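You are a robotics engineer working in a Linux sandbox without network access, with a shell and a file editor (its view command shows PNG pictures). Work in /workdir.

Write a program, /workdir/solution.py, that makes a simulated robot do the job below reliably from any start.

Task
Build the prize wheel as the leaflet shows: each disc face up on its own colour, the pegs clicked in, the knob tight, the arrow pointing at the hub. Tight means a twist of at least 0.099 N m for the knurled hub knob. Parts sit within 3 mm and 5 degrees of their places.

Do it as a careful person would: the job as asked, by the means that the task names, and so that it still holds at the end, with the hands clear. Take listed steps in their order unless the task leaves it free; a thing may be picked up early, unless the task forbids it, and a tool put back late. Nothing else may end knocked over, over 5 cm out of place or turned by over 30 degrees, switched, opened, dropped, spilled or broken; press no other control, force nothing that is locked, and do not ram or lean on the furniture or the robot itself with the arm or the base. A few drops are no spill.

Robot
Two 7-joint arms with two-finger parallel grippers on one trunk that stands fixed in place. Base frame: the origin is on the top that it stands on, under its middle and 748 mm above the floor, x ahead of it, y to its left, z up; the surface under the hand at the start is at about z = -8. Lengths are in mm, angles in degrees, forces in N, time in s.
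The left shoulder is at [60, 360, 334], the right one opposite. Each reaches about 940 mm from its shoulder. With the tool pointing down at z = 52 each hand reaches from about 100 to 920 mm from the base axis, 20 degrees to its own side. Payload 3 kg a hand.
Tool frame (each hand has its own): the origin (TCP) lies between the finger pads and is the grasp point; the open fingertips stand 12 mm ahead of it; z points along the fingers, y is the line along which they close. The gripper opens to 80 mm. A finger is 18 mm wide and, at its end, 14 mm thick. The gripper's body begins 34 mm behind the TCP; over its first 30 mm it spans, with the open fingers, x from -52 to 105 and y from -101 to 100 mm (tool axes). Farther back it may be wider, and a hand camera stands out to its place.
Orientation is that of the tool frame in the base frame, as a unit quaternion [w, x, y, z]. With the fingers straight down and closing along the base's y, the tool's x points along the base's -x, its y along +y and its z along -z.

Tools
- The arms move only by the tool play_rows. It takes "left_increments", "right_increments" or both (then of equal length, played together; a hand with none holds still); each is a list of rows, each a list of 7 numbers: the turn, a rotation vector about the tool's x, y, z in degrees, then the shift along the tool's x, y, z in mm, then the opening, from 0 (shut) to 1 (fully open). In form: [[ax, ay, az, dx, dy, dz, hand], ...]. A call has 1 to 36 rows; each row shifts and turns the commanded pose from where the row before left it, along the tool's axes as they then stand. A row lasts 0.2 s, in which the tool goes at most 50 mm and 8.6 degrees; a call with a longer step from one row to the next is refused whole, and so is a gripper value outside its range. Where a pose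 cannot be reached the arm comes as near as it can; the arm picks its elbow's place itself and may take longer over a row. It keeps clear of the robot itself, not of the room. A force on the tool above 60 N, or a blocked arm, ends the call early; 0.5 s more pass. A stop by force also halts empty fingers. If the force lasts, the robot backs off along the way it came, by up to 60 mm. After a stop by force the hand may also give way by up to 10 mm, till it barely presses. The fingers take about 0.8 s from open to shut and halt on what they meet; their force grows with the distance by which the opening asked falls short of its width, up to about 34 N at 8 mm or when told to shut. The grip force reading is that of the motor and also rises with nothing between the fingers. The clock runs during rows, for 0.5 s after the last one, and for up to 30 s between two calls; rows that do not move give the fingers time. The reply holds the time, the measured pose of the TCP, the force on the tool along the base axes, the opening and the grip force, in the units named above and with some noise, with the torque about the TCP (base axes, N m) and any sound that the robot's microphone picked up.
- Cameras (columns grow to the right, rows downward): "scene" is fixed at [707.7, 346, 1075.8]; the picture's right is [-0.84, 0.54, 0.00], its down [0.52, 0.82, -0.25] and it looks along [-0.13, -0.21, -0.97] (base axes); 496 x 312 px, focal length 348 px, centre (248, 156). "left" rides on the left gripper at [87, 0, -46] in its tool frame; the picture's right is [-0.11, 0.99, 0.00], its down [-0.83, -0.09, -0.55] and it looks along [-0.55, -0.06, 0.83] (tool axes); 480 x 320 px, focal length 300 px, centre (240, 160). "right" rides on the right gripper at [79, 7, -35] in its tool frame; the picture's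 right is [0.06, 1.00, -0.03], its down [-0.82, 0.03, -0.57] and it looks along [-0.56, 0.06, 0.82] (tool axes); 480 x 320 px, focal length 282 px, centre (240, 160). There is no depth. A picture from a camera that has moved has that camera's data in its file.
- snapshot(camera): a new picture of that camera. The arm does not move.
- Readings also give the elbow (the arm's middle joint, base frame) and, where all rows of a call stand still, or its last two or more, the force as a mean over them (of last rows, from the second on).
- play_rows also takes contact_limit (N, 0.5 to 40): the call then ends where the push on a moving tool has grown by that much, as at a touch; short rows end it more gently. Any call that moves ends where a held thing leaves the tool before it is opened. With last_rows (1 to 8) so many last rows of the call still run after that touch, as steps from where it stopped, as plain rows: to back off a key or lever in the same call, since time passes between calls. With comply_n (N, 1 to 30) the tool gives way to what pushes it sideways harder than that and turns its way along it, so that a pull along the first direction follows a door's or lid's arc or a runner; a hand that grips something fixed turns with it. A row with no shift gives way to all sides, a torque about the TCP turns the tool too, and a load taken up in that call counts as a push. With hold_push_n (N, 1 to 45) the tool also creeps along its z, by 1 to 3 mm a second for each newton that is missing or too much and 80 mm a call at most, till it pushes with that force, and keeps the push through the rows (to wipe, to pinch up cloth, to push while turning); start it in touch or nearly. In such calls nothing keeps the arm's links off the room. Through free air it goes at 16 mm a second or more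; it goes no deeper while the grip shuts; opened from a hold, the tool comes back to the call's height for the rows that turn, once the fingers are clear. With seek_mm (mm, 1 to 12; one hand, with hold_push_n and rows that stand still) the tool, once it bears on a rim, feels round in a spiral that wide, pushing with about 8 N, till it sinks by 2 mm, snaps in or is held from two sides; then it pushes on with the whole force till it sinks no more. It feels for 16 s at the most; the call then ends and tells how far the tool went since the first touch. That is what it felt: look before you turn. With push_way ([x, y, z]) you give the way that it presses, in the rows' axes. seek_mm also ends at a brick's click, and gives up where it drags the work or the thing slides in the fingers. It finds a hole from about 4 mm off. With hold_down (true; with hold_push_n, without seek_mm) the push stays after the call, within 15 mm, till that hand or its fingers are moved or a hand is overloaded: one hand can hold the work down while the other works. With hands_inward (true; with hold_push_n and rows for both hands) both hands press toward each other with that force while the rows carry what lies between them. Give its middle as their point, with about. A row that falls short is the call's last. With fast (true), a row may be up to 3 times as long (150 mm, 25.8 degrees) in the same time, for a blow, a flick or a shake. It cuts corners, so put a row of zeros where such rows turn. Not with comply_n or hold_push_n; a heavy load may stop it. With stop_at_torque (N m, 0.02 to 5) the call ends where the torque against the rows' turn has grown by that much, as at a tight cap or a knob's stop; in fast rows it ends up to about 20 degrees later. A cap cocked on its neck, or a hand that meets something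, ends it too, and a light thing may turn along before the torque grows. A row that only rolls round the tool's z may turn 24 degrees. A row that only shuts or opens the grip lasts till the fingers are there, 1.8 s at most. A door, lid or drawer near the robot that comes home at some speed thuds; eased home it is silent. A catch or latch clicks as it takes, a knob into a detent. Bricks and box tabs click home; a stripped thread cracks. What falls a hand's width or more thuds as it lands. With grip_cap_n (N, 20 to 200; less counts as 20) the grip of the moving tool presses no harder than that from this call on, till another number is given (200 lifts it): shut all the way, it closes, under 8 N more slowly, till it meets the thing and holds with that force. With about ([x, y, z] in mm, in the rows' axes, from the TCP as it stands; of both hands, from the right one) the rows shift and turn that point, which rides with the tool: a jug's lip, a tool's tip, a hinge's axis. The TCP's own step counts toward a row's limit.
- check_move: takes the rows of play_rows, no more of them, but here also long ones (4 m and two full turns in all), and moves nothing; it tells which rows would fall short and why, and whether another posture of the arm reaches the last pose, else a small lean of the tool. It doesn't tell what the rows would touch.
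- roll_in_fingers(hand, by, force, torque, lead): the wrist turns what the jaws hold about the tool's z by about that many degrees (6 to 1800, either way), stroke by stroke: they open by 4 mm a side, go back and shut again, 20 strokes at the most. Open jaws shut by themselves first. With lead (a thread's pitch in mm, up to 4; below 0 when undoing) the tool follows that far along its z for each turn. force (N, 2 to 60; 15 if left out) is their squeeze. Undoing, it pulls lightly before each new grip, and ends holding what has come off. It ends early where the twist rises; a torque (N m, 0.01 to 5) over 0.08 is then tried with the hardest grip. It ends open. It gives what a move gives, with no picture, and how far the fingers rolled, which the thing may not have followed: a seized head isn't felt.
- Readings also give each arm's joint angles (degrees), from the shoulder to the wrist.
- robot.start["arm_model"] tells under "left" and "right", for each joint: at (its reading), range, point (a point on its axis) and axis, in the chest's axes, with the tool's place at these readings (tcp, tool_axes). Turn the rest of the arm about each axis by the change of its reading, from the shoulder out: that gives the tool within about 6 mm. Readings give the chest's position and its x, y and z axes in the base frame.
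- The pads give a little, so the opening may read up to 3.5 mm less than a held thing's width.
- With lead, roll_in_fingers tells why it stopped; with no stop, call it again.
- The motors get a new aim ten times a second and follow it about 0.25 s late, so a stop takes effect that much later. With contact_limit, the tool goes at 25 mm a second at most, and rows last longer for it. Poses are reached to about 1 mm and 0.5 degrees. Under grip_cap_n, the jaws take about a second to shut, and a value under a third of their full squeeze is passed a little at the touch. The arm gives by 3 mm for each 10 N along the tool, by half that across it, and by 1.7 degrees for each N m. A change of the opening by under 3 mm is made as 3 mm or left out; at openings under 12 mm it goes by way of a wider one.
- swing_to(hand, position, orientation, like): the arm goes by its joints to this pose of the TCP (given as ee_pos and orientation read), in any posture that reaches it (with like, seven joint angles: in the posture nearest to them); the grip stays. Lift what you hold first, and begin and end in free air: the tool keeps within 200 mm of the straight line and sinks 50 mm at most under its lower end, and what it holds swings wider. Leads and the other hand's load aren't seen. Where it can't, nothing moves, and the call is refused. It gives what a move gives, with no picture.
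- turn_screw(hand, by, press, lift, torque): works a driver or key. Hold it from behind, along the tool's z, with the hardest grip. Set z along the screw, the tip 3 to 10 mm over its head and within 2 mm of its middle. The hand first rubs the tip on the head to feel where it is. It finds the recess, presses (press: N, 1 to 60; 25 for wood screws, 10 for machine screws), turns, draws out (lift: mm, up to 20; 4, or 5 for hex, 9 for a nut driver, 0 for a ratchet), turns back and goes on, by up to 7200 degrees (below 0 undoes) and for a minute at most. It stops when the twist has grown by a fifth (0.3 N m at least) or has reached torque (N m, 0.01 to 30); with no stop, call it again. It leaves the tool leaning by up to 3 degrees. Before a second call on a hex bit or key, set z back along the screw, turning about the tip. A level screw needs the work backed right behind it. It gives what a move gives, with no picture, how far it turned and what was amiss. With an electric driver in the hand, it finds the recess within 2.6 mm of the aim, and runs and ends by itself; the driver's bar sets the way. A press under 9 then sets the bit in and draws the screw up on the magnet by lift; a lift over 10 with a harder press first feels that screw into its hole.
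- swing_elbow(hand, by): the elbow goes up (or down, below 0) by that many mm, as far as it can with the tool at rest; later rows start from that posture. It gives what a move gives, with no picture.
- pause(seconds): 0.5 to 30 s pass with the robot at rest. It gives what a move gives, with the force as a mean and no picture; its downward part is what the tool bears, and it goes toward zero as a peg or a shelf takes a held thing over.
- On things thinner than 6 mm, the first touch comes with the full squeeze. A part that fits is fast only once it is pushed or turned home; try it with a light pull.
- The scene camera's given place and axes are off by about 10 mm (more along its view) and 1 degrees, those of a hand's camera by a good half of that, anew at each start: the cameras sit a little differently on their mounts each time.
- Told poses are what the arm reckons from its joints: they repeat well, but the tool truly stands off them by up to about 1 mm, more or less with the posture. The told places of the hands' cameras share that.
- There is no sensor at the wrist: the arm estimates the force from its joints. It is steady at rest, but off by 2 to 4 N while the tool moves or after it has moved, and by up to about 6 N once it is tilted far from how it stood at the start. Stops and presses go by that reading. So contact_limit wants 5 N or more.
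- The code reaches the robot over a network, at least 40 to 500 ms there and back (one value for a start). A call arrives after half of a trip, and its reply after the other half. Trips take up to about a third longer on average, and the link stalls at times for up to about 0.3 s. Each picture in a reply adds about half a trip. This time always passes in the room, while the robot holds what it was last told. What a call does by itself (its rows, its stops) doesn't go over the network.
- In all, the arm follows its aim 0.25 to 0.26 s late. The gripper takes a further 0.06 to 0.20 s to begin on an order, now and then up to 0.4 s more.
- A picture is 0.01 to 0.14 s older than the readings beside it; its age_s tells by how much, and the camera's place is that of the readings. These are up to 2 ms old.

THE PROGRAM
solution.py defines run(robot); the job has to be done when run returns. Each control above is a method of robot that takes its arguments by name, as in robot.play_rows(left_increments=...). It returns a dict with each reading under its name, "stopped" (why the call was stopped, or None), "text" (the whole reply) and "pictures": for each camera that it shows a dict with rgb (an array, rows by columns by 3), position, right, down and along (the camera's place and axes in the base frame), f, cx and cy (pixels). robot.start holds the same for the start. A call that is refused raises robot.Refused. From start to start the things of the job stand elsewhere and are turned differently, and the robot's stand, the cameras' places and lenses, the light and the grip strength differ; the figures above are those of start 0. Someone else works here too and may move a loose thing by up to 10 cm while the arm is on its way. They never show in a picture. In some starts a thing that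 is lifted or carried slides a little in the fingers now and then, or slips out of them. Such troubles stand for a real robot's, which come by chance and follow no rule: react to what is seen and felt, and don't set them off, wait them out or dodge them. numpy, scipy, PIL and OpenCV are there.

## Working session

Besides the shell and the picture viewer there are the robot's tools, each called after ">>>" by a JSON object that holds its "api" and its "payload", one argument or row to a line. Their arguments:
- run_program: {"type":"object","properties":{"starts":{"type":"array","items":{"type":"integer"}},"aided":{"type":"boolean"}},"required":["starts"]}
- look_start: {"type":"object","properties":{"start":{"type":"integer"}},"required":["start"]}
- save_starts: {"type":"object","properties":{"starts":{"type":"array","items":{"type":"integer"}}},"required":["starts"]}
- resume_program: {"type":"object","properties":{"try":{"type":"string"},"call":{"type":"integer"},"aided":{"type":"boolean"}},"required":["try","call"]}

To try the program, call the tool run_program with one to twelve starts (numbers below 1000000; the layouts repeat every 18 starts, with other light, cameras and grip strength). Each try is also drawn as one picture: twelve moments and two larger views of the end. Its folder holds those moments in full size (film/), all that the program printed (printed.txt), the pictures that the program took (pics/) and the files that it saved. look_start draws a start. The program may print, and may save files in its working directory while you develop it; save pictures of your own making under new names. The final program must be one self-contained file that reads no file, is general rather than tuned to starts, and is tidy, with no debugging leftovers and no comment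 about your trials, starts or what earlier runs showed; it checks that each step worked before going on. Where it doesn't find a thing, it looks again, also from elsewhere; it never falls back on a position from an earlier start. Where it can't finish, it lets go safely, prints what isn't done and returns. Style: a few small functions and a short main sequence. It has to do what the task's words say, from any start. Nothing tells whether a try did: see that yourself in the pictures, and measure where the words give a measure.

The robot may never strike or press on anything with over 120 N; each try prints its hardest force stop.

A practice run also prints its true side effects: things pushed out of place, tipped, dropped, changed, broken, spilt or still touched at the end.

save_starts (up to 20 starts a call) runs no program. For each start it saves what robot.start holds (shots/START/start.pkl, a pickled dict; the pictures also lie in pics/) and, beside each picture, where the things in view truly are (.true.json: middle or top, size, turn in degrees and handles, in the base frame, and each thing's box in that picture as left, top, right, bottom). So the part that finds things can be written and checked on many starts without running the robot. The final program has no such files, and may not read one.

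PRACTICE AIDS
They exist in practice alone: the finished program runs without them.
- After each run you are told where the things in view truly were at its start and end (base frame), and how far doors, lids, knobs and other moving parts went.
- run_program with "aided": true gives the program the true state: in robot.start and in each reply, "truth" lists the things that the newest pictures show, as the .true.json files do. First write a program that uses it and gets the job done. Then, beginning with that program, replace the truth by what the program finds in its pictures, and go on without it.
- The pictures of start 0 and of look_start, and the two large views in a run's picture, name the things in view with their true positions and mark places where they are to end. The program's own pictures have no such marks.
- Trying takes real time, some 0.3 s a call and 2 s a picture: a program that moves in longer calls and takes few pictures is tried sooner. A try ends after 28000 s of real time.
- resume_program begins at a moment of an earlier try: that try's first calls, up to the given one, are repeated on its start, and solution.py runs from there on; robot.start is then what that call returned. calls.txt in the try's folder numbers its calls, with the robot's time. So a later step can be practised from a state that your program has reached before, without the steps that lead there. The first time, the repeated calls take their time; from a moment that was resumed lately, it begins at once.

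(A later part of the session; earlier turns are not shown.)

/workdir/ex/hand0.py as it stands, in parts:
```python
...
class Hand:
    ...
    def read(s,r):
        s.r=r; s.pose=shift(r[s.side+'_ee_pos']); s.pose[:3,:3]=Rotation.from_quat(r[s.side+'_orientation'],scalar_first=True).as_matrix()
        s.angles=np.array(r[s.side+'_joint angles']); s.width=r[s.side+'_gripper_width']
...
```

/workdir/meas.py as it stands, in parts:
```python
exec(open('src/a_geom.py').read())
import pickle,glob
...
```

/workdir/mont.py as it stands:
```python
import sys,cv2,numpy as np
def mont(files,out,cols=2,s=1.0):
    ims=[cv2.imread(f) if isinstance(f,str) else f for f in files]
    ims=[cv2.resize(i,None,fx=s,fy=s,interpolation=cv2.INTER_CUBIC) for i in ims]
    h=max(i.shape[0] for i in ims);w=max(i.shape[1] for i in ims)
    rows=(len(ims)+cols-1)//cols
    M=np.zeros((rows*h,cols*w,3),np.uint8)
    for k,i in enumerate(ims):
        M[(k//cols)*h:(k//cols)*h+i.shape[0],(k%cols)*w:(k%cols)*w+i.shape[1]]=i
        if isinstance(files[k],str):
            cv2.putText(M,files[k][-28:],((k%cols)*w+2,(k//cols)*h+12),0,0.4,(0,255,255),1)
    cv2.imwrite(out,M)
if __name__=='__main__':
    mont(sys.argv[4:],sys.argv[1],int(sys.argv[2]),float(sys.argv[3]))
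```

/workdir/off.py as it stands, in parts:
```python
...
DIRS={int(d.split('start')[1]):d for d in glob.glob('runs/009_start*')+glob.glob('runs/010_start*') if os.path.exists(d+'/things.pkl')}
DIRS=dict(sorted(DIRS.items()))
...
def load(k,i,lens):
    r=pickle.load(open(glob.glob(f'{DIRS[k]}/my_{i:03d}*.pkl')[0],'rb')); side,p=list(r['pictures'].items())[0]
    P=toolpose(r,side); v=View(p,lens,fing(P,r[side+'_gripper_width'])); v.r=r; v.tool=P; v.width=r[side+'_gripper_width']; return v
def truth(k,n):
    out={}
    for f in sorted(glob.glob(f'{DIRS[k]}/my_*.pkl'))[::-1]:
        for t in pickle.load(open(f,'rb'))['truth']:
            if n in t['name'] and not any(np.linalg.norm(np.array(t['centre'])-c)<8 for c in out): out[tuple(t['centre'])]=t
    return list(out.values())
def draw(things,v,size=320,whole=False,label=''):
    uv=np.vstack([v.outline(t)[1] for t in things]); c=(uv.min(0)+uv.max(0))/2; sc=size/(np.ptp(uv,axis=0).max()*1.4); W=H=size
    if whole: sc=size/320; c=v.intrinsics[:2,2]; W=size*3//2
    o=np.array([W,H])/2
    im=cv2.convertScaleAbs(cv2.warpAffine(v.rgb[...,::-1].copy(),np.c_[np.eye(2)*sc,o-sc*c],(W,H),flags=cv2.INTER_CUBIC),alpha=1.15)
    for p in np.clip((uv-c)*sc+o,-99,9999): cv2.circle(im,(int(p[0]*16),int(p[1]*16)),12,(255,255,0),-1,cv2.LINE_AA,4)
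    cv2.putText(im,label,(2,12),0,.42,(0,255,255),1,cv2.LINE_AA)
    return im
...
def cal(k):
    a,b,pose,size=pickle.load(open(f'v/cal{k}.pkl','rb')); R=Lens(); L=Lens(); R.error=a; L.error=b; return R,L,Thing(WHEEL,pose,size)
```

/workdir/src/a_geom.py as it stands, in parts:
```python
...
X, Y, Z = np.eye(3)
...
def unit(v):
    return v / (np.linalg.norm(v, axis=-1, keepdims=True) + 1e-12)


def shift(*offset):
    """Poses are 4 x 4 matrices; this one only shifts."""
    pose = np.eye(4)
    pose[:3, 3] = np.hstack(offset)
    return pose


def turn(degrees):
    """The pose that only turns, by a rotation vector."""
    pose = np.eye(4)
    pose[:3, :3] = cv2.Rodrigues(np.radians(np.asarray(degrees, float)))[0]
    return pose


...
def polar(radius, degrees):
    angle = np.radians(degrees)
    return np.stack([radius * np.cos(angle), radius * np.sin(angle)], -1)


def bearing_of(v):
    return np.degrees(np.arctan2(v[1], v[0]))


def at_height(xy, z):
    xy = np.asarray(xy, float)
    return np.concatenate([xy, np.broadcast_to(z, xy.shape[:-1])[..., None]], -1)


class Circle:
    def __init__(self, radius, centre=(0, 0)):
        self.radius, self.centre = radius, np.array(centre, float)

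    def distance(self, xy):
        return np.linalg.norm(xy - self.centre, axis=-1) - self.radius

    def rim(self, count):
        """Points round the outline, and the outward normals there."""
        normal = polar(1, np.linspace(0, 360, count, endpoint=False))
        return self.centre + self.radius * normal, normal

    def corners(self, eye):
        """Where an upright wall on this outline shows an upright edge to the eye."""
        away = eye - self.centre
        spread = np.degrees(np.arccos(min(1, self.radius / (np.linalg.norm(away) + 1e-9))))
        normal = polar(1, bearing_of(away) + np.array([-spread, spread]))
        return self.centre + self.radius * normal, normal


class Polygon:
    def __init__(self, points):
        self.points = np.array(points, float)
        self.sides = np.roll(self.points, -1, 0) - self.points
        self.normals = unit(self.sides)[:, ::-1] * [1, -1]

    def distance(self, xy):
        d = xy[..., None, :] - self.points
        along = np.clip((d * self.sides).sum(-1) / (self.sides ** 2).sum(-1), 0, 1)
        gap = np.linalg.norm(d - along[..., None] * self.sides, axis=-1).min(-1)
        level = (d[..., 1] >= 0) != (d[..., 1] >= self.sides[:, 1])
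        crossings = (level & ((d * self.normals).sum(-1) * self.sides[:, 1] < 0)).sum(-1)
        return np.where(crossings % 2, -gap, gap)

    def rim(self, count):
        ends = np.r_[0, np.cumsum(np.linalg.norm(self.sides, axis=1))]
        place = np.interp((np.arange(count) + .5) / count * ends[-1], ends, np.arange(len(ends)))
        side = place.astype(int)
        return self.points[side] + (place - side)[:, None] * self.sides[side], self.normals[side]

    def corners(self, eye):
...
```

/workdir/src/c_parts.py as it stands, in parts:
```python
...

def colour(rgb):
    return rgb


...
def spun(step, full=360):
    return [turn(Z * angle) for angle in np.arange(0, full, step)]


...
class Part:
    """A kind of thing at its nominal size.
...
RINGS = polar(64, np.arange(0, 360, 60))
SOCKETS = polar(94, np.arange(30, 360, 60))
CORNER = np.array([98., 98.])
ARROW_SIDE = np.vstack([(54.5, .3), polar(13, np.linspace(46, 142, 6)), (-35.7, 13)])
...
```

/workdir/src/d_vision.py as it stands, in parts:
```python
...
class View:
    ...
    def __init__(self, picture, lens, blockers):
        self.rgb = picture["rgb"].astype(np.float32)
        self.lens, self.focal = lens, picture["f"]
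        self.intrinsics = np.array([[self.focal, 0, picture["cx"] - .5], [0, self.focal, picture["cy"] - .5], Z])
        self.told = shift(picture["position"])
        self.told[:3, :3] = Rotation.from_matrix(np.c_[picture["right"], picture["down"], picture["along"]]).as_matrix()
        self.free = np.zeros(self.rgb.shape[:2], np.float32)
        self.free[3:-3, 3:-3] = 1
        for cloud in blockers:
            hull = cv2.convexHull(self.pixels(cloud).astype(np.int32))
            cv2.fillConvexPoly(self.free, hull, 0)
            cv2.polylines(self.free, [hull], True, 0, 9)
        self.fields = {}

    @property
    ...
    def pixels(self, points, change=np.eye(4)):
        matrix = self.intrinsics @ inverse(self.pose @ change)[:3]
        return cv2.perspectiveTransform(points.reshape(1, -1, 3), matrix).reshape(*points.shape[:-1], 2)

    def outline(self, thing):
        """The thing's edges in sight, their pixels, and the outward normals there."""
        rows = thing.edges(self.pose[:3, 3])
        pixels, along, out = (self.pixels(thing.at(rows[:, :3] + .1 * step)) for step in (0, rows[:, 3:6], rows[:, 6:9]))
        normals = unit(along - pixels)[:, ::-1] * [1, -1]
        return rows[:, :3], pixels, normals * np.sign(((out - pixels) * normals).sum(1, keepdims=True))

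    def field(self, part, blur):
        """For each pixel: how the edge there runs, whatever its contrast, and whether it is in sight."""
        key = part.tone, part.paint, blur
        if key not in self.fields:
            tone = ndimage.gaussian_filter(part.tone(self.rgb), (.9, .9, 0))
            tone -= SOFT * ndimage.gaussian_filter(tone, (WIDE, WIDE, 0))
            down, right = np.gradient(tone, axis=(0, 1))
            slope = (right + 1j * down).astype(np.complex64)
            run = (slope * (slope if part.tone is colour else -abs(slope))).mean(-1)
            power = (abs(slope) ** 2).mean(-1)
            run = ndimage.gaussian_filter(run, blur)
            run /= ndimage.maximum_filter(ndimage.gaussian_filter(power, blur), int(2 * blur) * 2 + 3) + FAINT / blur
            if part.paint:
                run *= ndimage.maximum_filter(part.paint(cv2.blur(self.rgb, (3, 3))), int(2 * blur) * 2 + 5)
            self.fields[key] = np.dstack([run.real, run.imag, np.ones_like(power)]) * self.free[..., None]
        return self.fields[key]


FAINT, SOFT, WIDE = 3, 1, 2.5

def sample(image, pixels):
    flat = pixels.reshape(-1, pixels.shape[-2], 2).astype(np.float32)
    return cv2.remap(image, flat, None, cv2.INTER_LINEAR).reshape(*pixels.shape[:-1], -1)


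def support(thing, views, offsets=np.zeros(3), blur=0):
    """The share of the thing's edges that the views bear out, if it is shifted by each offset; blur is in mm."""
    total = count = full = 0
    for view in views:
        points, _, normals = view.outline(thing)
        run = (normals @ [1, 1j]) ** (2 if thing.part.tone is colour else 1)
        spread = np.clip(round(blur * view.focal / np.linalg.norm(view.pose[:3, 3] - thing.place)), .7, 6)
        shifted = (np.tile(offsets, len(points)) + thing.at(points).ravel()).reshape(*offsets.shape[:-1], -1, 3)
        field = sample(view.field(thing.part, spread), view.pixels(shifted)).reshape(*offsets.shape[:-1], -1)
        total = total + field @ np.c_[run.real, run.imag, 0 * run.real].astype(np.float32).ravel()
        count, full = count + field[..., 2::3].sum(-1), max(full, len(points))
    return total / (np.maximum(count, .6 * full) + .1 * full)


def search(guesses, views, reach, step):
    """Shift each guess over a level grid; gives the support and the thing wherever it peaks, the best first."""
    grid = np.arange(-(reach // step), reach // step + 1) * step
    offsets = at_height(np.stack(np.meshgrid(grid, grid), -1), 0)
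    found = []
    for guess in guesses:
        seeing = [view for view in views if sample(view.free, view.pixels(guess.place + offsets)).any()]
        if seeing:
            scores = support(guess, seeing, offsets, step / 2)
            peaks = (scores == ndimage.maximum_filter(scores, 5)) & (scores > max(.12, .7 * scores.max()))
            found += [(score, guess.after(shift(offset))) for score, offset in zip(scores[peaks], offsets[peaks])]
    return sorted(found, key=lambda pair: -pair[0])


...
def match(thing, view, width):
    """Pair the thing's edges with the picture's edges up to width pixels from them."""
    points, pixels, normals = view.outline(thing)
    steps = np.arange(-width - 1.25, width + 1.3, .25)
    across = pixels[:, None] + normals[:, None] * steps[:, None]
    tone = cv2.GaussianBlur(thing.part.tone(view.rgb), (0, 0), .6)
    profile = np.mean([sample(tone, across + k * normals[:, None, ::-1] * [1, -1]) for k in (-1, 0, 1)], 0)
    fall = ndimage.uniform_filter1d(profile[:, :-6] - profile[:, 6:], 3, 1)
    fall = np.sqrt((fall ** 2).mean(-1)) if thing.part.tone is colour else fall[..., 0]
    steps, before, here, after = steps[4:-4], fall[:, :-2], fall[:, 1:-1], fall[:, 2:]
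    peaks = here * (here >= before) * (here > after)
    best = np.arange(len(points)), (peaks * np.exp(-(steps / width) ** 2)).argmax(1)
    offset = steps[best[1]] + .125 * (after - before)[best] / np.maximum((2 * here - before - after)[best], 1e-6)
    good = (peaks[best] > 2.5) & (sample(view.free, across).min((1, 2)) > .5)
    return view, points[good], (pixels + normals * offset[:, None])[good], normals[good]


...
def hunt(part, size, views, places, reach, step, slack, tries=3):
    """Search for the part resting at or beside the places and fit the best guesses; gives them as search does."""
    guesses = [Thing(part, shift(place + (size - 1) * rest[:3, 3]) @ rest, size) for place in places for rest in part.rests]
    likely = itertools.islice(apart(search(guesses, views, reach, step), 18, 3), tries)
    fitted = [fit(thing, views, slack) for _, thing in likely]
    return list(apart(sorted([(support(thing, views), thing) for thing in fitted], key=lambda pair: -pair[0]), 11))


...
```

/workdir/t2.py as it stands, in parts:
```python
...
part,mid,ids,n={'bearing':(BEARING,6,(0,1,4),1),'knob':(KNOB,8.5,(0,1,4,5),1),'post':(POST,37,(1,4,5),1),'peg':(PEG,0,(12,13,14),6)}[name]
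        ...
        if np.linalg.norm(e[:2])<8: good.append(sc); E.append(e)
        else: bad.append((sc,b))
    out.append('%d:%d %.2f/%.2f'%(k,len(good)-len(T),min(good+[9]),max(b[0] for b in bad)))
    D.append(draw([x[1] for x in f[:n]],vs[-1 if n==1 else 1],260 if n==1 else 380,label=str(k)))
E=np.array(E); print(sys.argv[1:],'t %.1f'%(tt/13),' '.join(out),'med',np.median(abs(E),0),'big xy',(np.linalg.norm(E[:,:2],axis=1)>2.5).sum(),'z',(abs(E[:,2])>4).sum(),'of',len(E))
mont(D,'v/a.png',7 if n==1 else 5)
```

View /workdir/v/a.png

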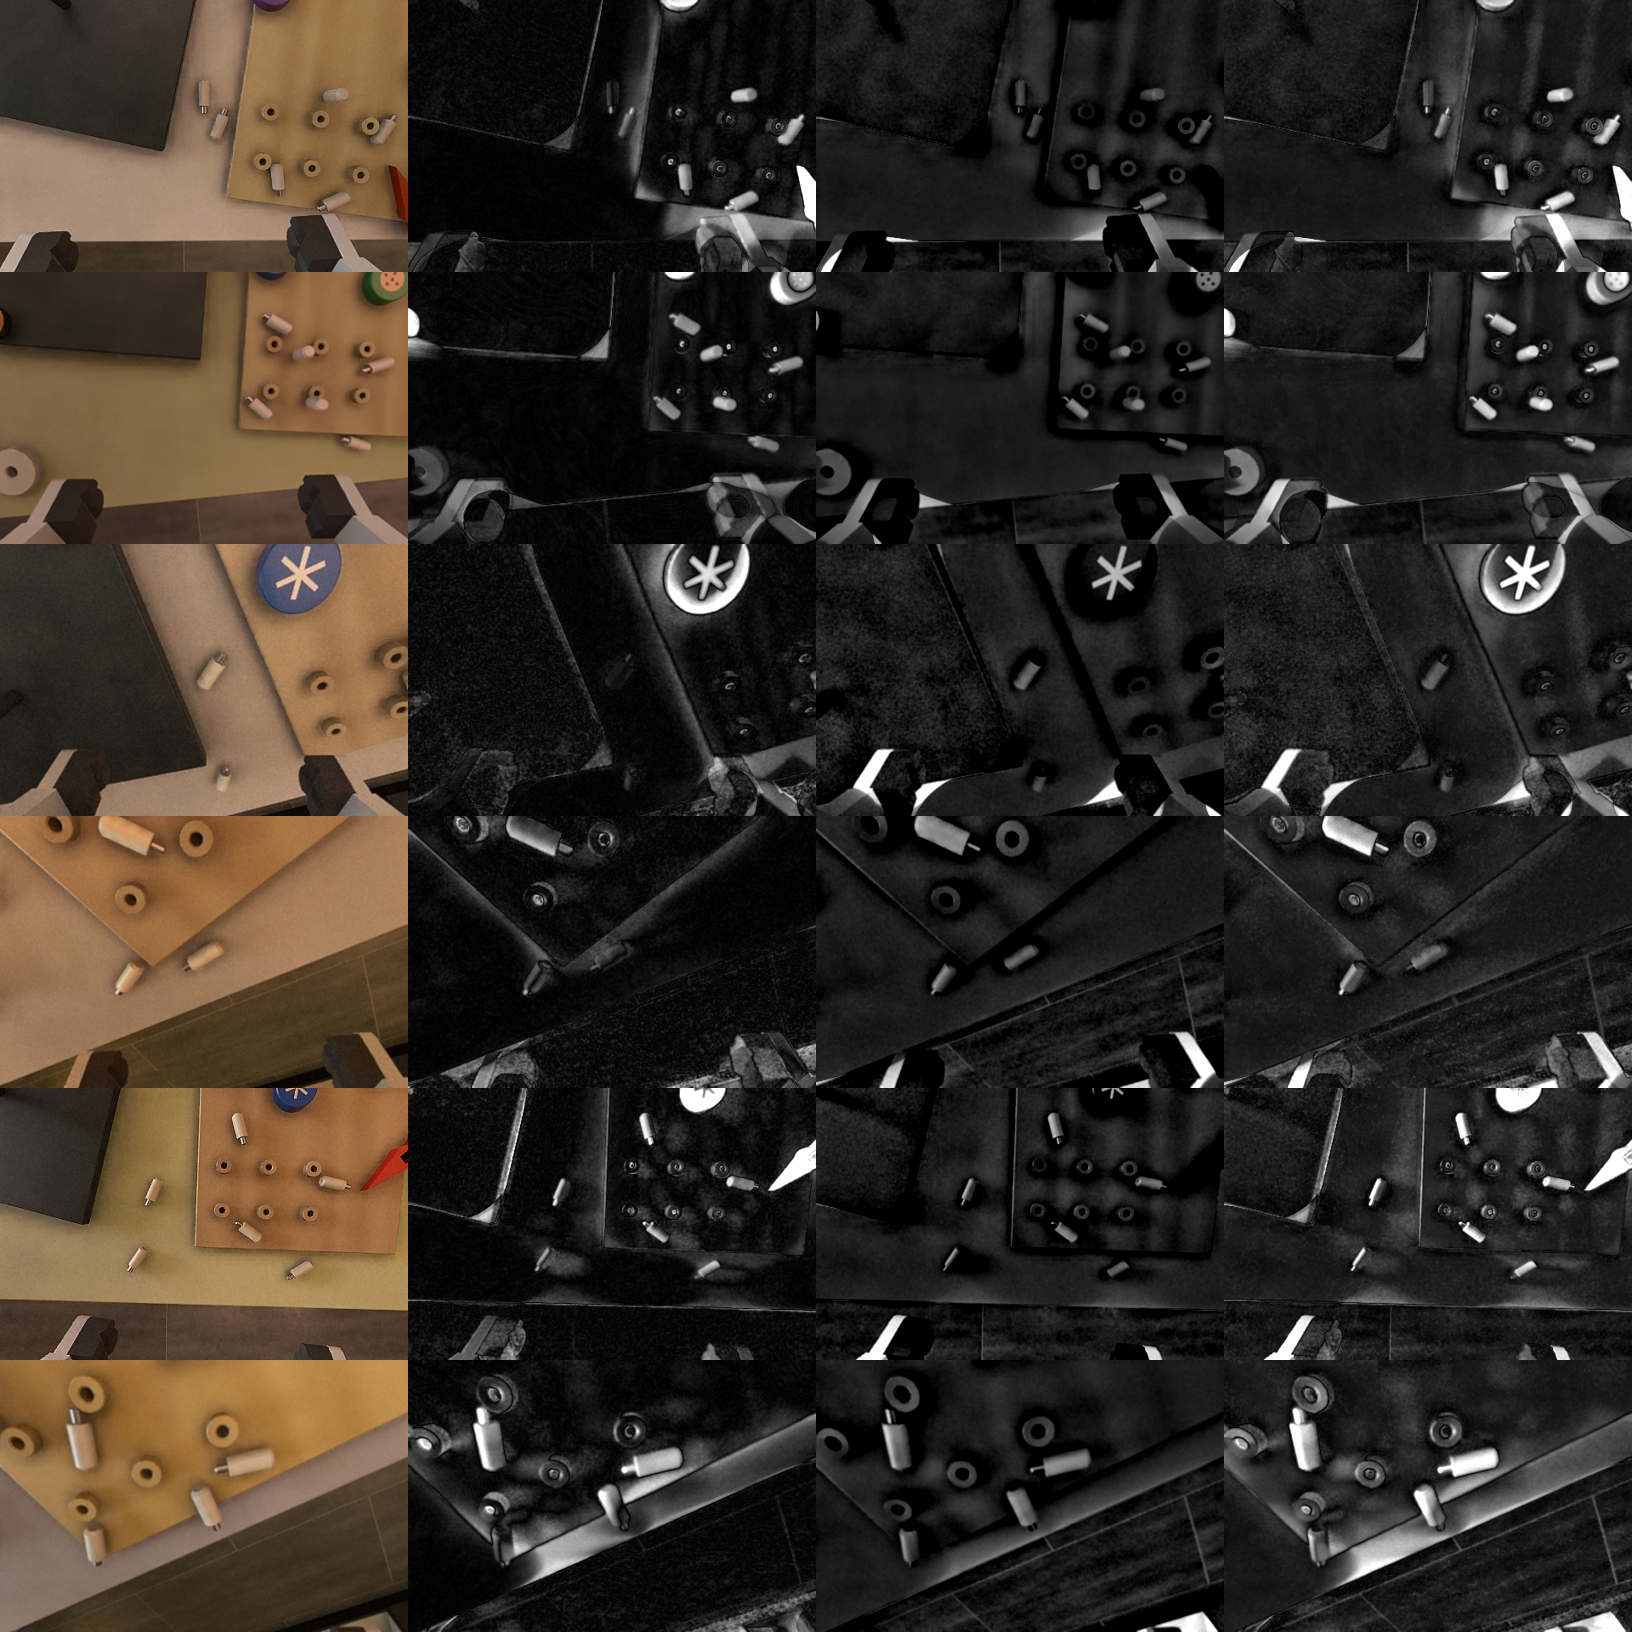

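```bash
cd /workdir && python3 - <<'E'
s=open('src/a_geom.py').read()
a=s.index('class Circle'); 
s=s[:a]+'''class Circle:
    def __init__(self, radius, centre=(0, 0)):
        self.radius, self.centre = radius, np.array(centre, float)

    def distance(self, xy):
        return np.hypot(xy[..., 0] - self.centre[0], xy[..., 1] - self.centre[1]) - self.radius

    def rim(self, gap):
        """Points round the outline, and the outward normals there."""
        normal = polar(1, np.linspace(0, 360, int(2 * np.pi * self.radius / gap) + 2, endpoint=False))
        return self.centre + self.radius * normal, normal

    def corners(self, eye):
        """Where an upright wall on this outline shows an upright edge to the eye."""
        away = eye - self.centre
        spread = np.degrees(np.arccos(min(1, self.radius / (np.linalg.norm(away) + 1e-9))))
        normal = polar(1, bearing_of(away) + np.array([-spread, spread]))
        return self.centre + self.radius * normal, normal


class Polygon:
    def __init__(self, points):
        self.points = np.array(points, float)
        self.sides = np.roll(self.points, -1, 0) - self.points
        self.normals = unit(self.sides)[:, ::-1] * [1, -1]

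    def distance(self, xy):
        x, y = xy[..., :1] - self.points[:, 0], xy[..., 1:] - self.points[:, 1]
        dx, dy = self.sides.T
        along = np.clip((x * dx + y * dy) / (dx ** 2 + dy ** 2), 0, 1)
        gap = np.sqrt(((x - along * dx) ** 2 + (y - along * dy) ** 2).min(-1))
        crossings = (((y >= 0) != (y >= dy)) & ((x * dy - y * dx) * dy < 0)).sum(-1)
        return np.where(crossings % 2, -gap, gap)

    def rim(self, gap):
        ends = np.r_[0, np.cumsum(np.linalg.norm(self.sides, axis=1))]
        place = np.interp(np.arange(gap / 2, ends[-1], gap), ends, np.arange(len(ends)))
        side = place.astype(int)
        return self.points[side] + (place - side)[:, None] * self.sides[side], self.normals[side]

    def corners(self, eye):
        before = np.roll(self.normals, 1, 0)
        sharp = (before * self.normals).sum(1) < .3
        return self.points[sharp], unit(before + self.normals)[sharp]


def square(side):
    return rectangle(-side / 2, side / 2, -side / 2, side / 2)


def rectangle(x0, x1, y0, y1):
    return Polygon([(x0, y0), (x1, y0), (x1, y1), (x0, y1)])


class Prism:
    """An upright piece of a part: an outline, maybe with a hole, between two heights.

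    Its edges are looked for in pictures at points a gap apart; with no gap, they are not.
    """

    def __init__(self, outline, foot, top, hole=None, gap=None):
        self.outline, self.foot, self.top, self.hole, self.gap = outline, foot, top, hole, gap

    def distance(self, points):
        flat = self.outline.distance(points[..., :2])
        if self.hole:
            flat = np.maximum(flat, -self.hole.distance(points[..., :2]))
        tall = np.maximum(self.foot - points[..., 2], points[..., 2] - self.top)
        return np.where(np.minimum(flat, tall) > 0, np.hypot(flat, tall), np.maximum(flat, tall))

    def skin(self, gap=6):
        """Points on its walls."""
        xy = np.vstack([self.outline.rim(gap)[0], self.outline.corners(1e3 * X[:2])[0]])
        heights = np.linspace(self.foot, self.top, int(self.top - self.foot) // 20 + 2)
        return np.vstack([at_height(xy, z) for z in heights])

    def edges(self, eye):
        """Rows of point, tangent, outward direction and whether it is a contour to the eye."""
        rows = []
        for outline, sign in [(self.outline, 1)] + [(self.hole, -1)] * bool(self.hole):
            xy, normal = outline.rim(self.gap)
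            wall_seen = ((eye[:2] - xy) * normal).sum(1) * sign > 0
            for z, up in (self.top, 1), (self.foot, -1):
                contour = wall_seen != ((eye[2] - z) * up > 0)
                rows.append(np.column_stack([at_height(xy, z), at_height(normal[:, ::-1] * [-1, 1], 0),
                                             at_height(sign * normal, up), contour]))
        heights = np.arange(self.foot + self.gap / 2, self.top, self.gap)
        for xy, normal in zip(*self.outline.corners(eye[:2])):
            rows.append(np.reshape([[*xy, z, 0, 0, 1, *normal, 0, True] for z in heights], (-1, 10)))
        return np.vstack(rows)
'''
s=s.replace('''    return np.concatenate([xy, np.broadcast_to(z, xy.shape[:-1])[..., None]], -1)''','''    return np.concatenate([xy, 0 * xy[..., :1] + z], -1)''')
open('src/a_geom.py','w').write(s)

s=open('src/c_parts.py').read()
a=s.index('STAND = ')
s=s[:a]+'''STAND = Part("stand", [Prism(square(240), -18, 0, gap=8), Prism(Circle(6), 0, 57), Prism(Circle(17, CORNER), 0, 12)],
             [shift(0, 0, 18) @ pose for pose in spun(2.5, 90)], darkness)
SPINDLE = Part("spindle", [Prism(Circle(6), 0, 48, gap=2), Prism(Circle(3.7), 48, 57, gap=1)], [np.eye(4)])
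MORTISE = Part("post's socket", [Prism(Circle(17), 0, 12, square(16.6), gap=2)], spun(10, 90))
WHEEL = Part("wheel", [Prism(Circle(105), -8, 0), Prism(Circle(17), 0, 28)]
             + [Prism(Circle(25.7, xy), 0, 4, Circle(22.7, xy), gap=7) for xy in RINGS]
             + [Prism(Circle(7.2, xy), 0, 8.4) for xy in SOCKETS],
             [shift(0, 0, 8) @ pose for pose in spun(5, 60)], whiteness)
BEARING = Part("bearing", [Prism(Circle(27), 0, 12, Circle(6.4), gap=3)], [np.eye(4)])
KNOB = Part("knob", [Prism(Circle(15.7), 0, 14, gap=2), Prism(Circle(12.6), 14, 17)], [np.eye(4)], brassiness)
DISC = Part("disc", [Prism(Circle(21.8), 0, 14.5, gap=3)], [np.eye(4)])
PEG = Part("peg", [Prism(Circle(6), -9, 16, gap=1.6), Prism(Circle(2.5), -16.6, -9, gap=1.2)],
           [shift(0, 0, 17)] + [shift(0, 0, 6) @ pose @ turn(90 * Y) for pose in spun(15)])
POST = Part("post", [Prism(square(16), 0, 60, gap=4), Prism(square(10), 60, 74, gap=2.5)], spun(10, 90))
ARROW = Part("arrow", [Prism(Polygon(np.vstack([ARROW_SIDE, ARROW_SIDE[::-1] * [1, -1]])), 0, 12, square(10.5), gap=3.5)],
             spun(6))
BOARD = Part("board", [Prism(rectangle(-160, 160, -120, 120), 0, 12, gap=10)], spun(2, 180))
HOLDER = Part("peg holder", [Prism(Circle(8.5), 0, 8.6, Circle(3.5), gap=2)], [np.eye(4)])
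'''
s=s.replace('''def colour(rgb):
    return rgb
''','''CHROMA = 2


def colour(rgb):
    soft = 120 * np.log(rgb + 20)
    return soft + CHROMA * (soft - soft.mean(-1, keepdims=True))
''')
open('src/c_parts.py','w').write(s)

s=open('src/d_vision.py').read()
s=s.replace('''        """The thing's edges in sight, their pixels, and the outward normals there."""''','''        """Points on the thing's edges in sight, their pixels, the outward normals there, and their weights."""''')
s=s.replace('''        return rows[:, :3], pixels, normals * np.sign(((out - pixels) * normals).sum(1, keepdims=True))
''','''        normals *= np.sign(((out - pixels) * normals).sum(1, keepdims=True))
        return rows[:, :3], pixels, normals, np.linalg.norm(along - pixels, axis=1) * (CREASE + (1 - CREASE) * rows[:, 9])
''').replace("FAINT, SOFT, WIDE = 3, 1, 2.5","FAINT, SOFT, WIDE, CREASE, RING = 4, 1, 2.5, .5, .7")
s=s.replace('''        points, _, normals = view.outline(thing)
        run = (normals @ [1, 1j]) ** (2 if thing.part.tone is colour else 1)''','''        points, _, normals, weights = view.outline(thing)
        run = weights * (normals @ [1, 1j]) ** (2 if thing.part.tone is colour else 1)''')
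s=s.replace('''count + field[..., 2::3].sum(-1), max(full, len(points))''','''count + field[..., 2::3] @ weights, max(full, weights.sum())''')
s=s.replace("    points, pixels, normals = view.outline(thing)","    points, pixels, normals, _ = view.outline(thing)")
s=s.replace('''def search(''','''def certainty(thing, views):
    """The thing's support, less what any long straight edge would give it."""
    scores = support(thing, views, np.vstack([np.zeros(3), at_height(polar(16, np.arange(0, 360, 6)), 0)]))
    return scores[0] - RING * max(0, np.minimum(scores[1:31], scores[31:]).max())


def search(''').replace("[(support(thing, views), thing) for thing in fitted]","[(certainty(thing, views), thing) for thing in fitted]")
open('src/d_vision.py','w').write(s)
s=open('t2.py').read()
s=s.replace("        else: bad.append((sc,b))","        elif n==1 or min(np.linalg.norm(b.place[:2]-t['centre'][:2])-t['size'][0]/2 for t in truth(k,'disc')+truth(k,'arrow'))>0: bad.append((sc,b))")
s=s.replace("    out.append(","    G+=good; B.append(max(b[0] for b in bad))\n    out.append(").replace("tt=0","tt=0; G=[]; B=[]").replace("'of',len(E))","'of',len(E),'good',np.percentile(G,[10,50]),'bad',np.percentile(B,[50,80]))")
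open('t2.py','w').write(s)
s=open('off.py').read()
s=s.replace("def truth(k,n):","import functools\n@functools.cache\ndef truth(k,n):")
open('off.py','w').write(s)
E
(python3 t2.py peg CHROMA=0;  python3 t2.py peg FAINT=20; python3 t2.py peg SOFT=0 FAINT=20; python3 t2.py post ) & (python3 t2.py peg WIDE=5 FAINT=10; python3 t2.py peg CREASE=0.1 FAINT=10;python3 t2.py post CHROMA=0; python3 t2.py peg); wait
```

```text
Traceback (most recent call last):
  File "/workdir/t2.py", line 11, in <module>
    f=[x for x in hunt(part,s,vs,places,40,2.5,(3,3,.5,0,0,8),24 if n==1 else 50) if w.distance(x[1].place)>12]; tt+=time.time()-t0
                  ~~~~^^^^^^^^^^^^^^^^^^^^^^^^^^^^^^^^^^^^^^^^^^^^^^^^^^^^^^^^^^^
  File "src/d_vision.py", line 175, in hunt
    likely = itertools.islice(apart(search(guesses, views, reach, step), 18, 3), tries)
                                    ~~~~~~^^^^^^^^^^^^^^^^^^^^^^^^^^^^^
  File "src/d_vision.py", line 97, in search
    scores = support(guess, seeing, offsets, step / 2)
  File "src/d_vision.py", line 73, in support
    points, _, normals, weights = view.outline(thing)
                                  ~~~~~~~~~~~~^^^^^^^
  File "src/d_vision.py", line 37, in outline
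    rows = thing.edges(self.pose[:3, 3])
  File "src/c_parts.py", line 79, in edges
    rows = np.vstack([prism.edges(self.local(eye)) for prism in self.part.prisms if prism.count])
                                                                                    ^^^^^^^^^^^
AttributeError: 'Prism' object has no attribute 'count'
Traceback (most recent call last):
  File "/workdir/t2.py", line 11, in <module>
    f=[x for x in hunt(part,s,vs,places,40,2.5,(3,3,.5,0,0,8),24 if n==1 else 50) if w.distance(x[1].place)>12]; tt+=time.time()-t0
                  ~~~~^^^^^^^^^^^^^^^^^^^^^^^^^^^^^^^^^^^^^^^^^^^^^^^^^^^^^^^^^^^
  File "src/d_vision.py", line 175, in hunt
    likely = itertools.islice(apart(search(guesses, views, reach, step), 18, 3), tries)
                                    ~~~~~~^^^^^^^^^^^^^^^^^^^^^^^^^^^^^
  File "src/d_vision.py", line 97, in search
    scores = support(guess, seeing, offsets, step / 2)
  File "src/d_vision.py", line 73, in support
    points, _, normals, weights = view.outline(thing)
                                  ~~~~~~~~~~~~^^^^^^^
  File "src/d_vision.py", line 37, in outline
    rows = thing.edges(self.pose[:3, 3])
  File "src/c_parts.py", line 79, in edges
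    rows = np.vstack([prism.edges(self.local(eye)) for prism in self.part.prisms if prism.count])
                                                                                    ^^^^^^^^^^^
AttributeError: 'Prism' object has no attribute 'count'
Traceback (most recent call last):
  File "/workdir/t2.py", line 11, in <module>
    f=[x for x in hunt(part,s,vs,places,40,2.5,(3,3,.5,0,0,8),24 if n==1 else 50) if w.distance(x[1].place)>12]; tt+=time.time()-t0
                  ~~~~^^^^^^^^^^^^^^^^^^^^^^^^^^^^^^^^^^^^^^^^^^^^^^^^^^^^^^^^^^^
  File "src/d_vision.py", line 175, in hunt
    likely = itertools.islice(apart(search(guesses, views, reach, step), 18, 3), tries)
                                    ~~~~~~^^^^^^^^^^^^^^^^^^^^^^^^^^^^^
  File "src/d_vision.py", line 97, in search
    scores = support(guess, seeing, offsets, step / 2)
  File "src/d_vision.py", line 73, in support
    points, _, normals, weights = view.outline(thing)
                                  ~~~~~~~~~~~~^^^^^^^
  File "src/d_vision.py", line 37, in outline
    rows = thing.edges(self.pose[:3, 3])
  File "src/c_parts.py", line 79, in edges
    rows = np.vstack([prism.edges(self.local(eye)) for prism in self.part.prisms if prism.count])
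                                                                                    ^^^^^^^^^^^
AttributeError: 'Prism' object has no attribute 'count'
Traceback (most recent call last):
  File "/workdir/t2.py", line 11, in <module>
    f=[x for x in hunt(part,s,vs,places,40,2.5,(3,3,.5,0,0,8),24 if n==1 else 50) if w.distance(x[1].place)>12]; tt+=time.time()-t0
                  ~~~~^^^^^^^^^^^^^^^^^^^^^^^^^^^^^^^^^^^^^^^^^^^^^^^^^^^^^^^^^^^
  File "src/d_vision.py", line 175, in hunt
    likely = itertools.islice(apart(search(guesses, views, reach, step), 18, 3), tries)
                                    ~~~~~~^^^^^^^^^^^^^^^^^^^^^^^^^^^^^
  File "src/d_vision.py", line 97, in search
    scores = support(guess, seeing, offsets, step / 2)
  File "src/d_vision.py", line 73, in support
    points, _, normals, weights = view.outline(thing)
                                  ~~~~~~~~~~~~^^^^^^^
  File "src/d_vision.py", line 37, in outline
    rows = thing.edges(self.pose[:3, 3])
  File "src/c_parts.py", line 79, in edges
    rows = np.vstack([prism.edges(self.local(eye)) for prism in self.part.prisms if prism.count])
                                                                                    ^^^^^^^^^^^
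AttributeError: 'Prism' object has no attribute 'count'
Traceback (most recent call last):
  File "/workdir/t2.py", line 11, in <module>
    f=[x for x in hunt(part,s,vs,places,40,2.5,(3,3,.5,0,0,8),24 if n==1 else 50) if w.distance(x[1].place)>12]; tt+=time.time()-t0
                  ~~~~^^^^^^^^^^^^^^^^^^^^^^^^^^^^^^^^^^^^^^^^^^^^^^^^^^^^^^^^^^^
  File "src/d_vision.py", line 175, in hunt
    likely = itertools.islice(apart(search(guesses, views, reach, step), 18, 3), tries)
                                    ~~~~~~^^^^^^^^^^^^^^^^^^^^^^^^^^^^^
  File "src/d_vision.py", line 97, in search
    scores = support(guess, seeing, offsets, step / 2)
  File "src/d_vision.py", line 73, in support
    points, _, normals, weights = view.outline(thing)
                                  ~~~~~~~~~~~~^^^^^^^
  File "src/d_vision.py", line 37, in outline
    rows = thing.edges(self.pose[:3, 3])
  File "src/c_parts.py", line 79, in edges
    rows = np.vstack([prism.edges(self.local(eye)) for prism in self.part.prisms if prism.count])
                                                                                    ^^^^^^^^^^^
AttributeError: 'Prism' object has no attribute 'count'
Traceback (most recent call last):
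  File "/workdir/t2.py", line 11, in <module>
    f=[x for x in hunt(part,s,vs,places,40,2.5,(3,3,.5,0,0,8),24 if n==1 else 50) if w.distance(x[1].place)>12]; tt+=time.time()-t0
                  ~~~~^^^^^^^^^^^^^^^^^^^^^^^^^^^^^^^^^^^^^^^^^^^^^^^^^^^^^^^^^^^
  File "src/d_vision.py", line 175, in hunt
    likely = itertools.islice(apart(search(guesses, views, reach, step), 18, 3), tries)
                                    ~~~~~~^^^^^^^^^^^^^^^^^^^^^^^^^^^^^
  File "src/d_vision.py", line 97, in search
    scores = support(guess, seeing, offsets, step / 2)
  File "src/d_vision.py", line 73, in support
    points, _, normals, weights = view.outline(thing)
                                  ~~~~~~~~~~~~^^^^^^^
  File "src/d_vision.py", line 37, in outline
    rows = thing.edges(self.pose[:3, 3])
  File "src/c_parts.py", line 79, in edges
    rows = np.vstack([prism.edges(self.local(eye)) for prism in self.part.prisms if prism.count])
                                                                                    ^^^^^^^^^^^
AttributeError: 'Prism' object has no attribute 'count'
Traceback (most recent call last):
  File "/workdir/t2.py", line 11, in <module>
    f=[x for x in hunt(part,s,vs,places,40,2.5,(3,3,.5,0,0,8),24 if n==1 else 50) if w.distance(x[1].place)>12]; tt+=time.time()-t0
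                  ~~~~^^^^^^^^^^^^^^^^^^^^^^^^^^^^^^^^^^^^^^^^^^^^^^^^^^^^^^^^^^^
  File "src/d_vision.py", line 175, in hunt
    likely = itertools.islice(apart(search(guesses, views, reach, step), 18, 3), tries)
                                    ~~~~~~^^^^^^^^^^^^^^^^^^^^^^^^^^^^^
  File "src/d_vision.py", line 97, in search
    scores = support(guess, seeing, offsets, step / 2)
  File "src/d_vision.py", line 73, in support
    points, _, normals, weights = view.outline(thing)
                                  ~~~~~~~~~~~~^^^^^^^
  File "src/d_vision.py", line 37, in outline
    rows = thing.edges(self.pose[:3, 3])
  File "src/c_parts.py", line 79, in edges
    rows = np.vstack([prism.edges(self.local(eye)) for prism in self.part.prisms if prism.count])
                                                                                    ^^^^^^^^^^^
AttributeError: 'Prism' object has no attribute 'count'
Traceback (most recent call last):
  File "/workdir/t2.py", line 11, in <module>
    f=[x for x in hunt(part,s,vs,places,40,2.5,(3,3,.5,0,0,8),24 if n==1 else 50) if w.distance(x[1].place)>12]; tt+=time.time()-t0
                  ~~~~^^^^^^^^^^^^^^^^^^^^^^^^^^^^^^^^^^^^^^^^^^^^^^^^^^^^^^^^^^^
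  File "src/d_vision.py", line 175, in hunt
    likely = itertools.islice(apart(search(guesses, views, reach, step), 18, 3), tries)
                                    ~~~~~~^^^^^^^^^^^^^^^^^^^^^^^^^^^^^
  File "src/d_vision.py", line 97, in search
    scores = support(guess, seeing, offsets, step / 2)
  File "src/d_vision.py", line 73, in support
    points, _, normals, weights = view.outline(thing)
                                  ~~~~~~~~~~~~^^^^^^^
  File "src/d_vision.py", line 37, in outline
    rows = thing.edges(self.pose[:3, 3])
  File "src/c_parts.py", line 79, in edges
    rows = np.vstack([prism.edges(self.local(eye)) for prism in self.part.prisms if prism.count])
                                                                                    ^^^^^^^^^^^
AttributeError: 'Prism' object has no attribute 'count'
```

```bash
cd /workdir && sed -i 's/if prism.count/if prism.gap/' src/c_parts.py && python3 - <<'E'
s=open('src/d_vision.py').read()
a=s.index('    def field('); b=s.index('FAINT, SOFT')
s=s[:a]+'''    @functools.lru_cache(32)
    def toned(self, tone):
        return ndimage.gaussian_filter(tone(self.rgb), (.6, .6, 0))

    @functools.lru_cache(64)
    def field(self, tone, paint, blur):
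        """For each pixel: how a sharp edge there runs, whatever its contrast, and whether it is in sight."""
        image = ndimage.gaussian_filter(self.toned(tone), (.7, .7, 0))
        down, right = np.gradient(image - SOFT * ndimage.gaussian_filter(image, (WIDE, WIDE, 0)), axis=(0, 1))
        slope = (right + 1j * down).astype(np.complex64)
        run = ndimage.gaussian_filter((slope * (slope if tone is colour else -abs(slope))).mean(-1), blur)
        power = ndimage.gaussian_filter((abs(slope) ** 2).mean(-1), blur)
        run /= ndimage.maximum_filter(power, int(2 * blur) * 2 + 3) + FAINT / blur
        if paint:
            run *= ndimage.maximum_filter(paint(cv2.blur(self.rgb, (3, 3))), int(2 * blur) * 2 + 5)
        return np.dstack([run.real, run.imag, np.ones_like(power)]) * self.free[..., None]


'''+s[b:]
s=s.replace("        self.fields = {}\n","").replace("view.field(thing.part, spread)","view.field(thing.part.tone, thing.part.paint, spread)")
s=s.replace("tone = cv2.GaussianBlur(thing.part.tone(view.rgb), (0, 0), .6)","tone = view.toned(thing.part.tone)")
open('src/d_vision.py','w').write(s)
s=open('src/a_geom.py').read(); open('src/a_geom.py','w').write("import functools\n"+s)
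E
cat > par.sh <<'E'
#!/bin/bash
# usage: par.sh script "args1" "args2" ...
s=$1; shift
printf '%s\n' "$@" | xargs -P2 -I{} sh -c "python3 $s {} 2>&1 | tail -${T:-1}"
E
chmod +x par.sh; ./par.sh t2.py "peg CHROMA=0" "peg FAINT=20" "peg SOFT=0 FAINT=20" post "peg WIDE=5 FAINT=10" "peg CREASE=0.1 FAINT=10" "post CHROMA=0" peg
```

```text
['peg', 'FAINT=20'] t 6.6 1:0 0.25/0.22 2:0 0.28/0.13 3:0 0.25/0.33 4:0 0.25/0.16 6:0 0.24/0.16 7:-1 0.15/0.30 9:0 0.19/0.32 10:0 0.26/0.16 11:0 0.16/0.35 12:0 0.25/0.25 13:0 0.17/0.16 14:0 0.25/0.22 16:0 0.22/0.24 med [0.72 0.5  1.04] big xy 5 z 2 of 72 good [0.23 0.28] bad [0.22 0.31]
['peg', 'CHROMA=0'] t 6.6 1:0 0.30/0.27 2:0 0.30/0.16 3:0 0.30/0.39 4:0 0.28/0.18 6:0 0.27/0.19 7:-1 0.19/0.31 9:0 0.23/0.36 10:0 0.27/0.18 11:0 0.20/0.36 12:0 0.28/0.27 13:0 0.21/0.16 14:0 0.26/0.24 16:0 0.26/0.25 med [0.66 0.53 1.09] big xy 4 z 3 of 72 good [0.26 0.31] bad [0.25 0.34]
['post'] t 4.2 1:0 0.29/0.11 2:0 0.35/0.06 3:0 0.29/0.09 4:0 0.33/0.09 6:0 0.22/0.07 7:0 0.30/0.06 9:0 0.33/0.06 10:0 0.27/0.08 11:0 0.29/0.07 12:0 0.31/0.05 13:0 0.29/0.05 14:0 0.27/0.07 16:0 0.34/0.07 med [0.52 0.42 1.39] big xy 0 z 0 of 13 good [0.27 0.29] bad [0.07 0.09]
['peg', 'SOFT=0', 'FAINT=20'] t 6.1 1:0 0.33/0.24 2:0 0.31/0.16 3:0 0.30/0.40 4:0 0.31/0.21 6:0 0.29/0.19 7:-1 0.20/0.35 9:0 0.25/0.40 10:0 0.34/0.18 11:0 0.23/0.42 12:0 0.28/0.27 13:0 0.21/0.21 14:0 0.30/0.28 16:0 0.26/0.33 med [0.71 0.55 1.04] big xy 4 z 1 of 72 good [0.27 0.35] bad [0.27 0.38]
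['peg', 'WIDE=5', 'FAINT=10'] t 6.1 1:0 0.32/0.25 2:0 0.32/0.17 3:0 0.32/0.40 4:0 0.31/0.22 6:0 0.30/0.21 7:-1 0.20/0.34 9:0 0.26/0.39 10:0 0.33/0.17 11:0 0.23/0.39 12:0 0.28/0.28 13:0 0.22/0.22 14:0 0.29/0.25 16:0 0.27/0.31 med [0.72 0.5  1.04] big xy 5 z 2 of 72 good [0.27 0.35] bad [0.25 0.37]
['peg', 'CREASE=0.1', 'FAINT=10'] t 6.0 1:0 0.28/0.19 2:0 0.30/0.14 3:0 0.29/0.38 4:0 0.30/0.17 6:0 0.28/0.19 7:-1 0.18/0.33 9:0 0.23/0.36 10:0 0.30/0.18 11:0 0.18/0.39 12:0 0.27/0.27 13:0 0.20/0.19 14:0 0.29/0.25 16:0 0.25/0.26 med [0.72 0.5  1.04] big xy 4 z 1 of 72 good [0.27 0.32] bad [0.25 0.35]
['post', 'CHROMA=0'] t 4.1 1:0 0.27/0.09 2:0 0.31/0.07 3:0 0.26/0.09 4:0 0.31/0.08 6:0 0.22/0.08 7:0 0.25/0.18 9:0 0.30/0.13 10:0 0.24/0.07 11:0 0.27/0.06 12:0 0.29/0.07 13:0 0.24/0.06 14:0 0.26/0.06 16:0 0.31/0.07 med [0.53 0.33 1.17] big xy 0 z 0 of 13 good [0.24 0.27] bad [0.07 0.09]
['peg'] t 5.9 1:0 0.31/0.26 2:0 0.31/0.15 3:0 0.31/0.38 4:0 0.30/0.18 6:0 0.28/0.19 7:-1 0.17/0.33 9:0 0.24/0.36 10:0 0.31/0.17 11:0 0.21/0.38 12:0 0.27/0.28 13:0 0.21/0.20 14:0 0.27/0.24 16:0 0.26/0.27 med [0.72 0.5  1.04] big xy 5 z 2 of 72 good [0.26 0.32] bad [0.26 0.35]
```

```bash
cd /workdir && sed -i 's/^FAINT, SOFT, WIDE, CREASE, RING = .*/FAINT, SOFT, WIDE, CREASE, RING = 8, 1, 4, .5, .7/' src/d_vision.py && cat > t5.py <<'E'
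import off
from off import *
for a in sys.argv[1:]: exec(a,off.__dict__)
D=[]
for k in DIRS:
    R,L,w=cal(k); s=w.size; table=w.place[2]-20*s
    vs=[load(k,i,L) for i in (12,13,14)]
    places=[np.array([x,y,z]) for x in(540,620,700) for y in range(130,460,80) for z in(table,table+12*s)]
    f=hunt(PEG,s,vs,places,40,2.5,(3,3,0,0,0,8),50)
    T=np.array([t['centre'] for t in truth(k,'peg')])
    for sc,b in f:
        e=b.place-T; e=e[np.linalg.norm(e,axis=1).argmin()]
        if sc>.2 and np.linalg.norm(e)>2.8 and min(np.linalg.norm(b.place[:2]-t['centre'][:2])-t['size'][0]/2 for t in truth(k,'disc')+truth(k,'arrow'))>0:
            v=min(vs[1:],key=lambda v:np.linalg.norm(v.pixels(b.place)-[240,140]))
            D.append(draw([b],v,200,label='%d %.2f %s n%d'%(k,sc,e.round(),sum(sample(v.free,v.pixels(b.place[None])).sum() for v in vs))))
mont(D,'v/a.png',8)
E
python3 t5.py
```

```text
(no output)
```

View /workdir/v/a.png

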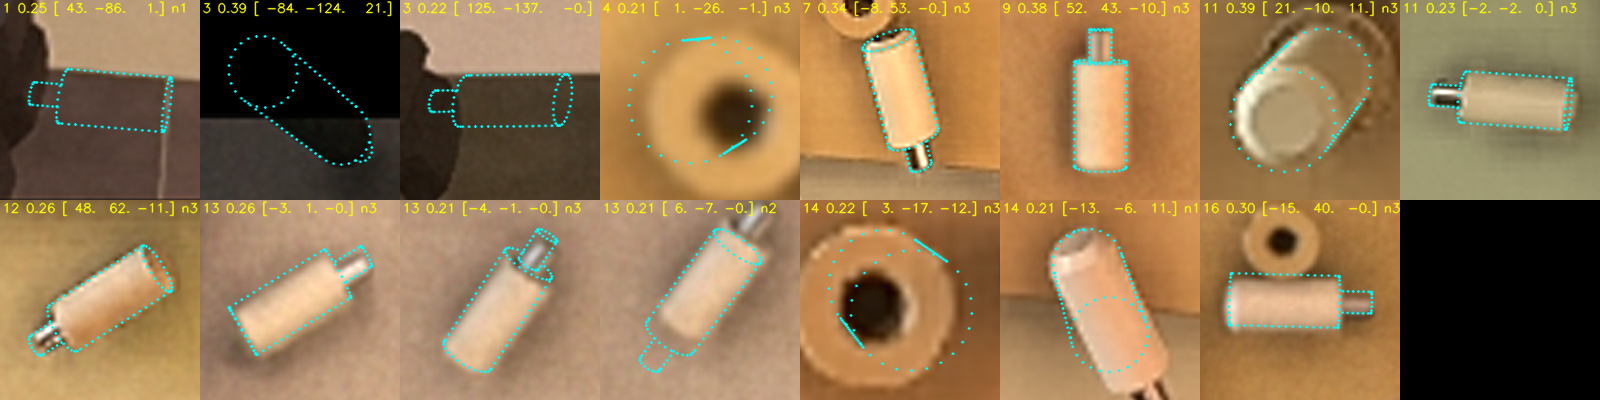

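```bash
cd /workdir && cat > t6.py <<'E'
from off import *
def hs(c):
    h=cv2.cvtColor(np.float32(c).reshape(1,-1,3),cv2.COLOR_RGB2HSV)[0]; return ' '.join('%3d/%2d'%((a+30)%360-30,min(99,b*100)) for a,b,_ in h)
N='red yellow green orange blue purple'.split()
for k in DIRS:
    R,L,w=cal(k); t=truth(k,'six')[0]; w.pose=shift(w.place)@turn(Z*t['yaw'])
    vs=[load(k,i,L) for i in (8,9,10,11)]
    P=w.at(at_height(RINGS[:,None]+polar(12,np.arange(0,360,20)),0))
    ref=np.median(np.concatenate([sample(v.rgb,v.pixels(P)) for v in vs],1),1)
    v=load(k,12,L); ds=[]
    for n in N:
        T=truth(k,n+' prize')
        ds.append(np.median(sample(v.rgb,v.pixels(np.array(T[0]['centre'])+at_height(polar(17,np.arange(0,360,20)),7))),0) if T else [0,0,0])
    wood=np.median(sample(v.rgb,v.pixels(np.array([540,350,0])+at_height(polar(50,np.arange(0,360,5)),7))),0)
    print('%2d'%k,hs(ref),' | ',hs(ds),' | ',hs(wood))
E
python3 t6.py
```

```text
 1   9/94  37/84 116/53  23/95 225/57 306/56  |    4/85  38/92 106/50  16/75 252/26 300/52  |   25/48
 2   4/81  34/90 100/50  18/90 224/48 317/53  |    2/82  34/91  95/52  15/80 221/59 323/52  |   23/53
 3  11/97  42/98 120/54  25/96 222/61 305/49  |    4/77  36/78 112/52  18/74 241/26 295/52  |   33/53
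 4   8/97  41/99 113/66  23/99 218/68 299/53  |    8/95  38/83 109/66  21/82 220/64 311/54  |   33/60
 6   7/90  39/93 111/58  21/88 218/58 311/50  |    1/81  32/78  73/48  17/84 219/51 -28/39  |   28/56
 7   3/88  38/99 103/69  18/91 211/55 314/55  |    5/80  41/82 106/62  22/89 211/51 320/52  |   32/62
 9  -1/91  34/99 103/79  16/93 209/59 307/60  |    4/92  33/87  95/74  16/87 220/47 319/56  |   28/62
10  10/92  41/96 115/57  24/96 218/57 315/54  |    0/ 0  38/90 104/59  18/79 222/44 -26/44  |   27/57
11   7/89  42/99 109/55  21/86 221/50 297/47  |   10/51  43/93  94/53  23/95 219/59 301/51  |   33/53
12   9/99  38/96 111/59  22/97 221/59 315/57  |    6/87  35/89 103/63  19/90 221/60 310/57  |   26/60
13   9/91  41/95 114/57  24/94 221/55 306/48  |    3/70  33/66  99/52  16/66 219/53 320/39  |   29/49
14  10/99  40/99 114/57  24/99 219/57 320/55  |    7/92  38/92 105/57  19/80 298/13 314/55  |   28/60
16  11/98  41/99 116/61  23/99 223/58 307/51  |   11/83  39/96 101/53  21/87 243/30 309/51  |   32/61
```

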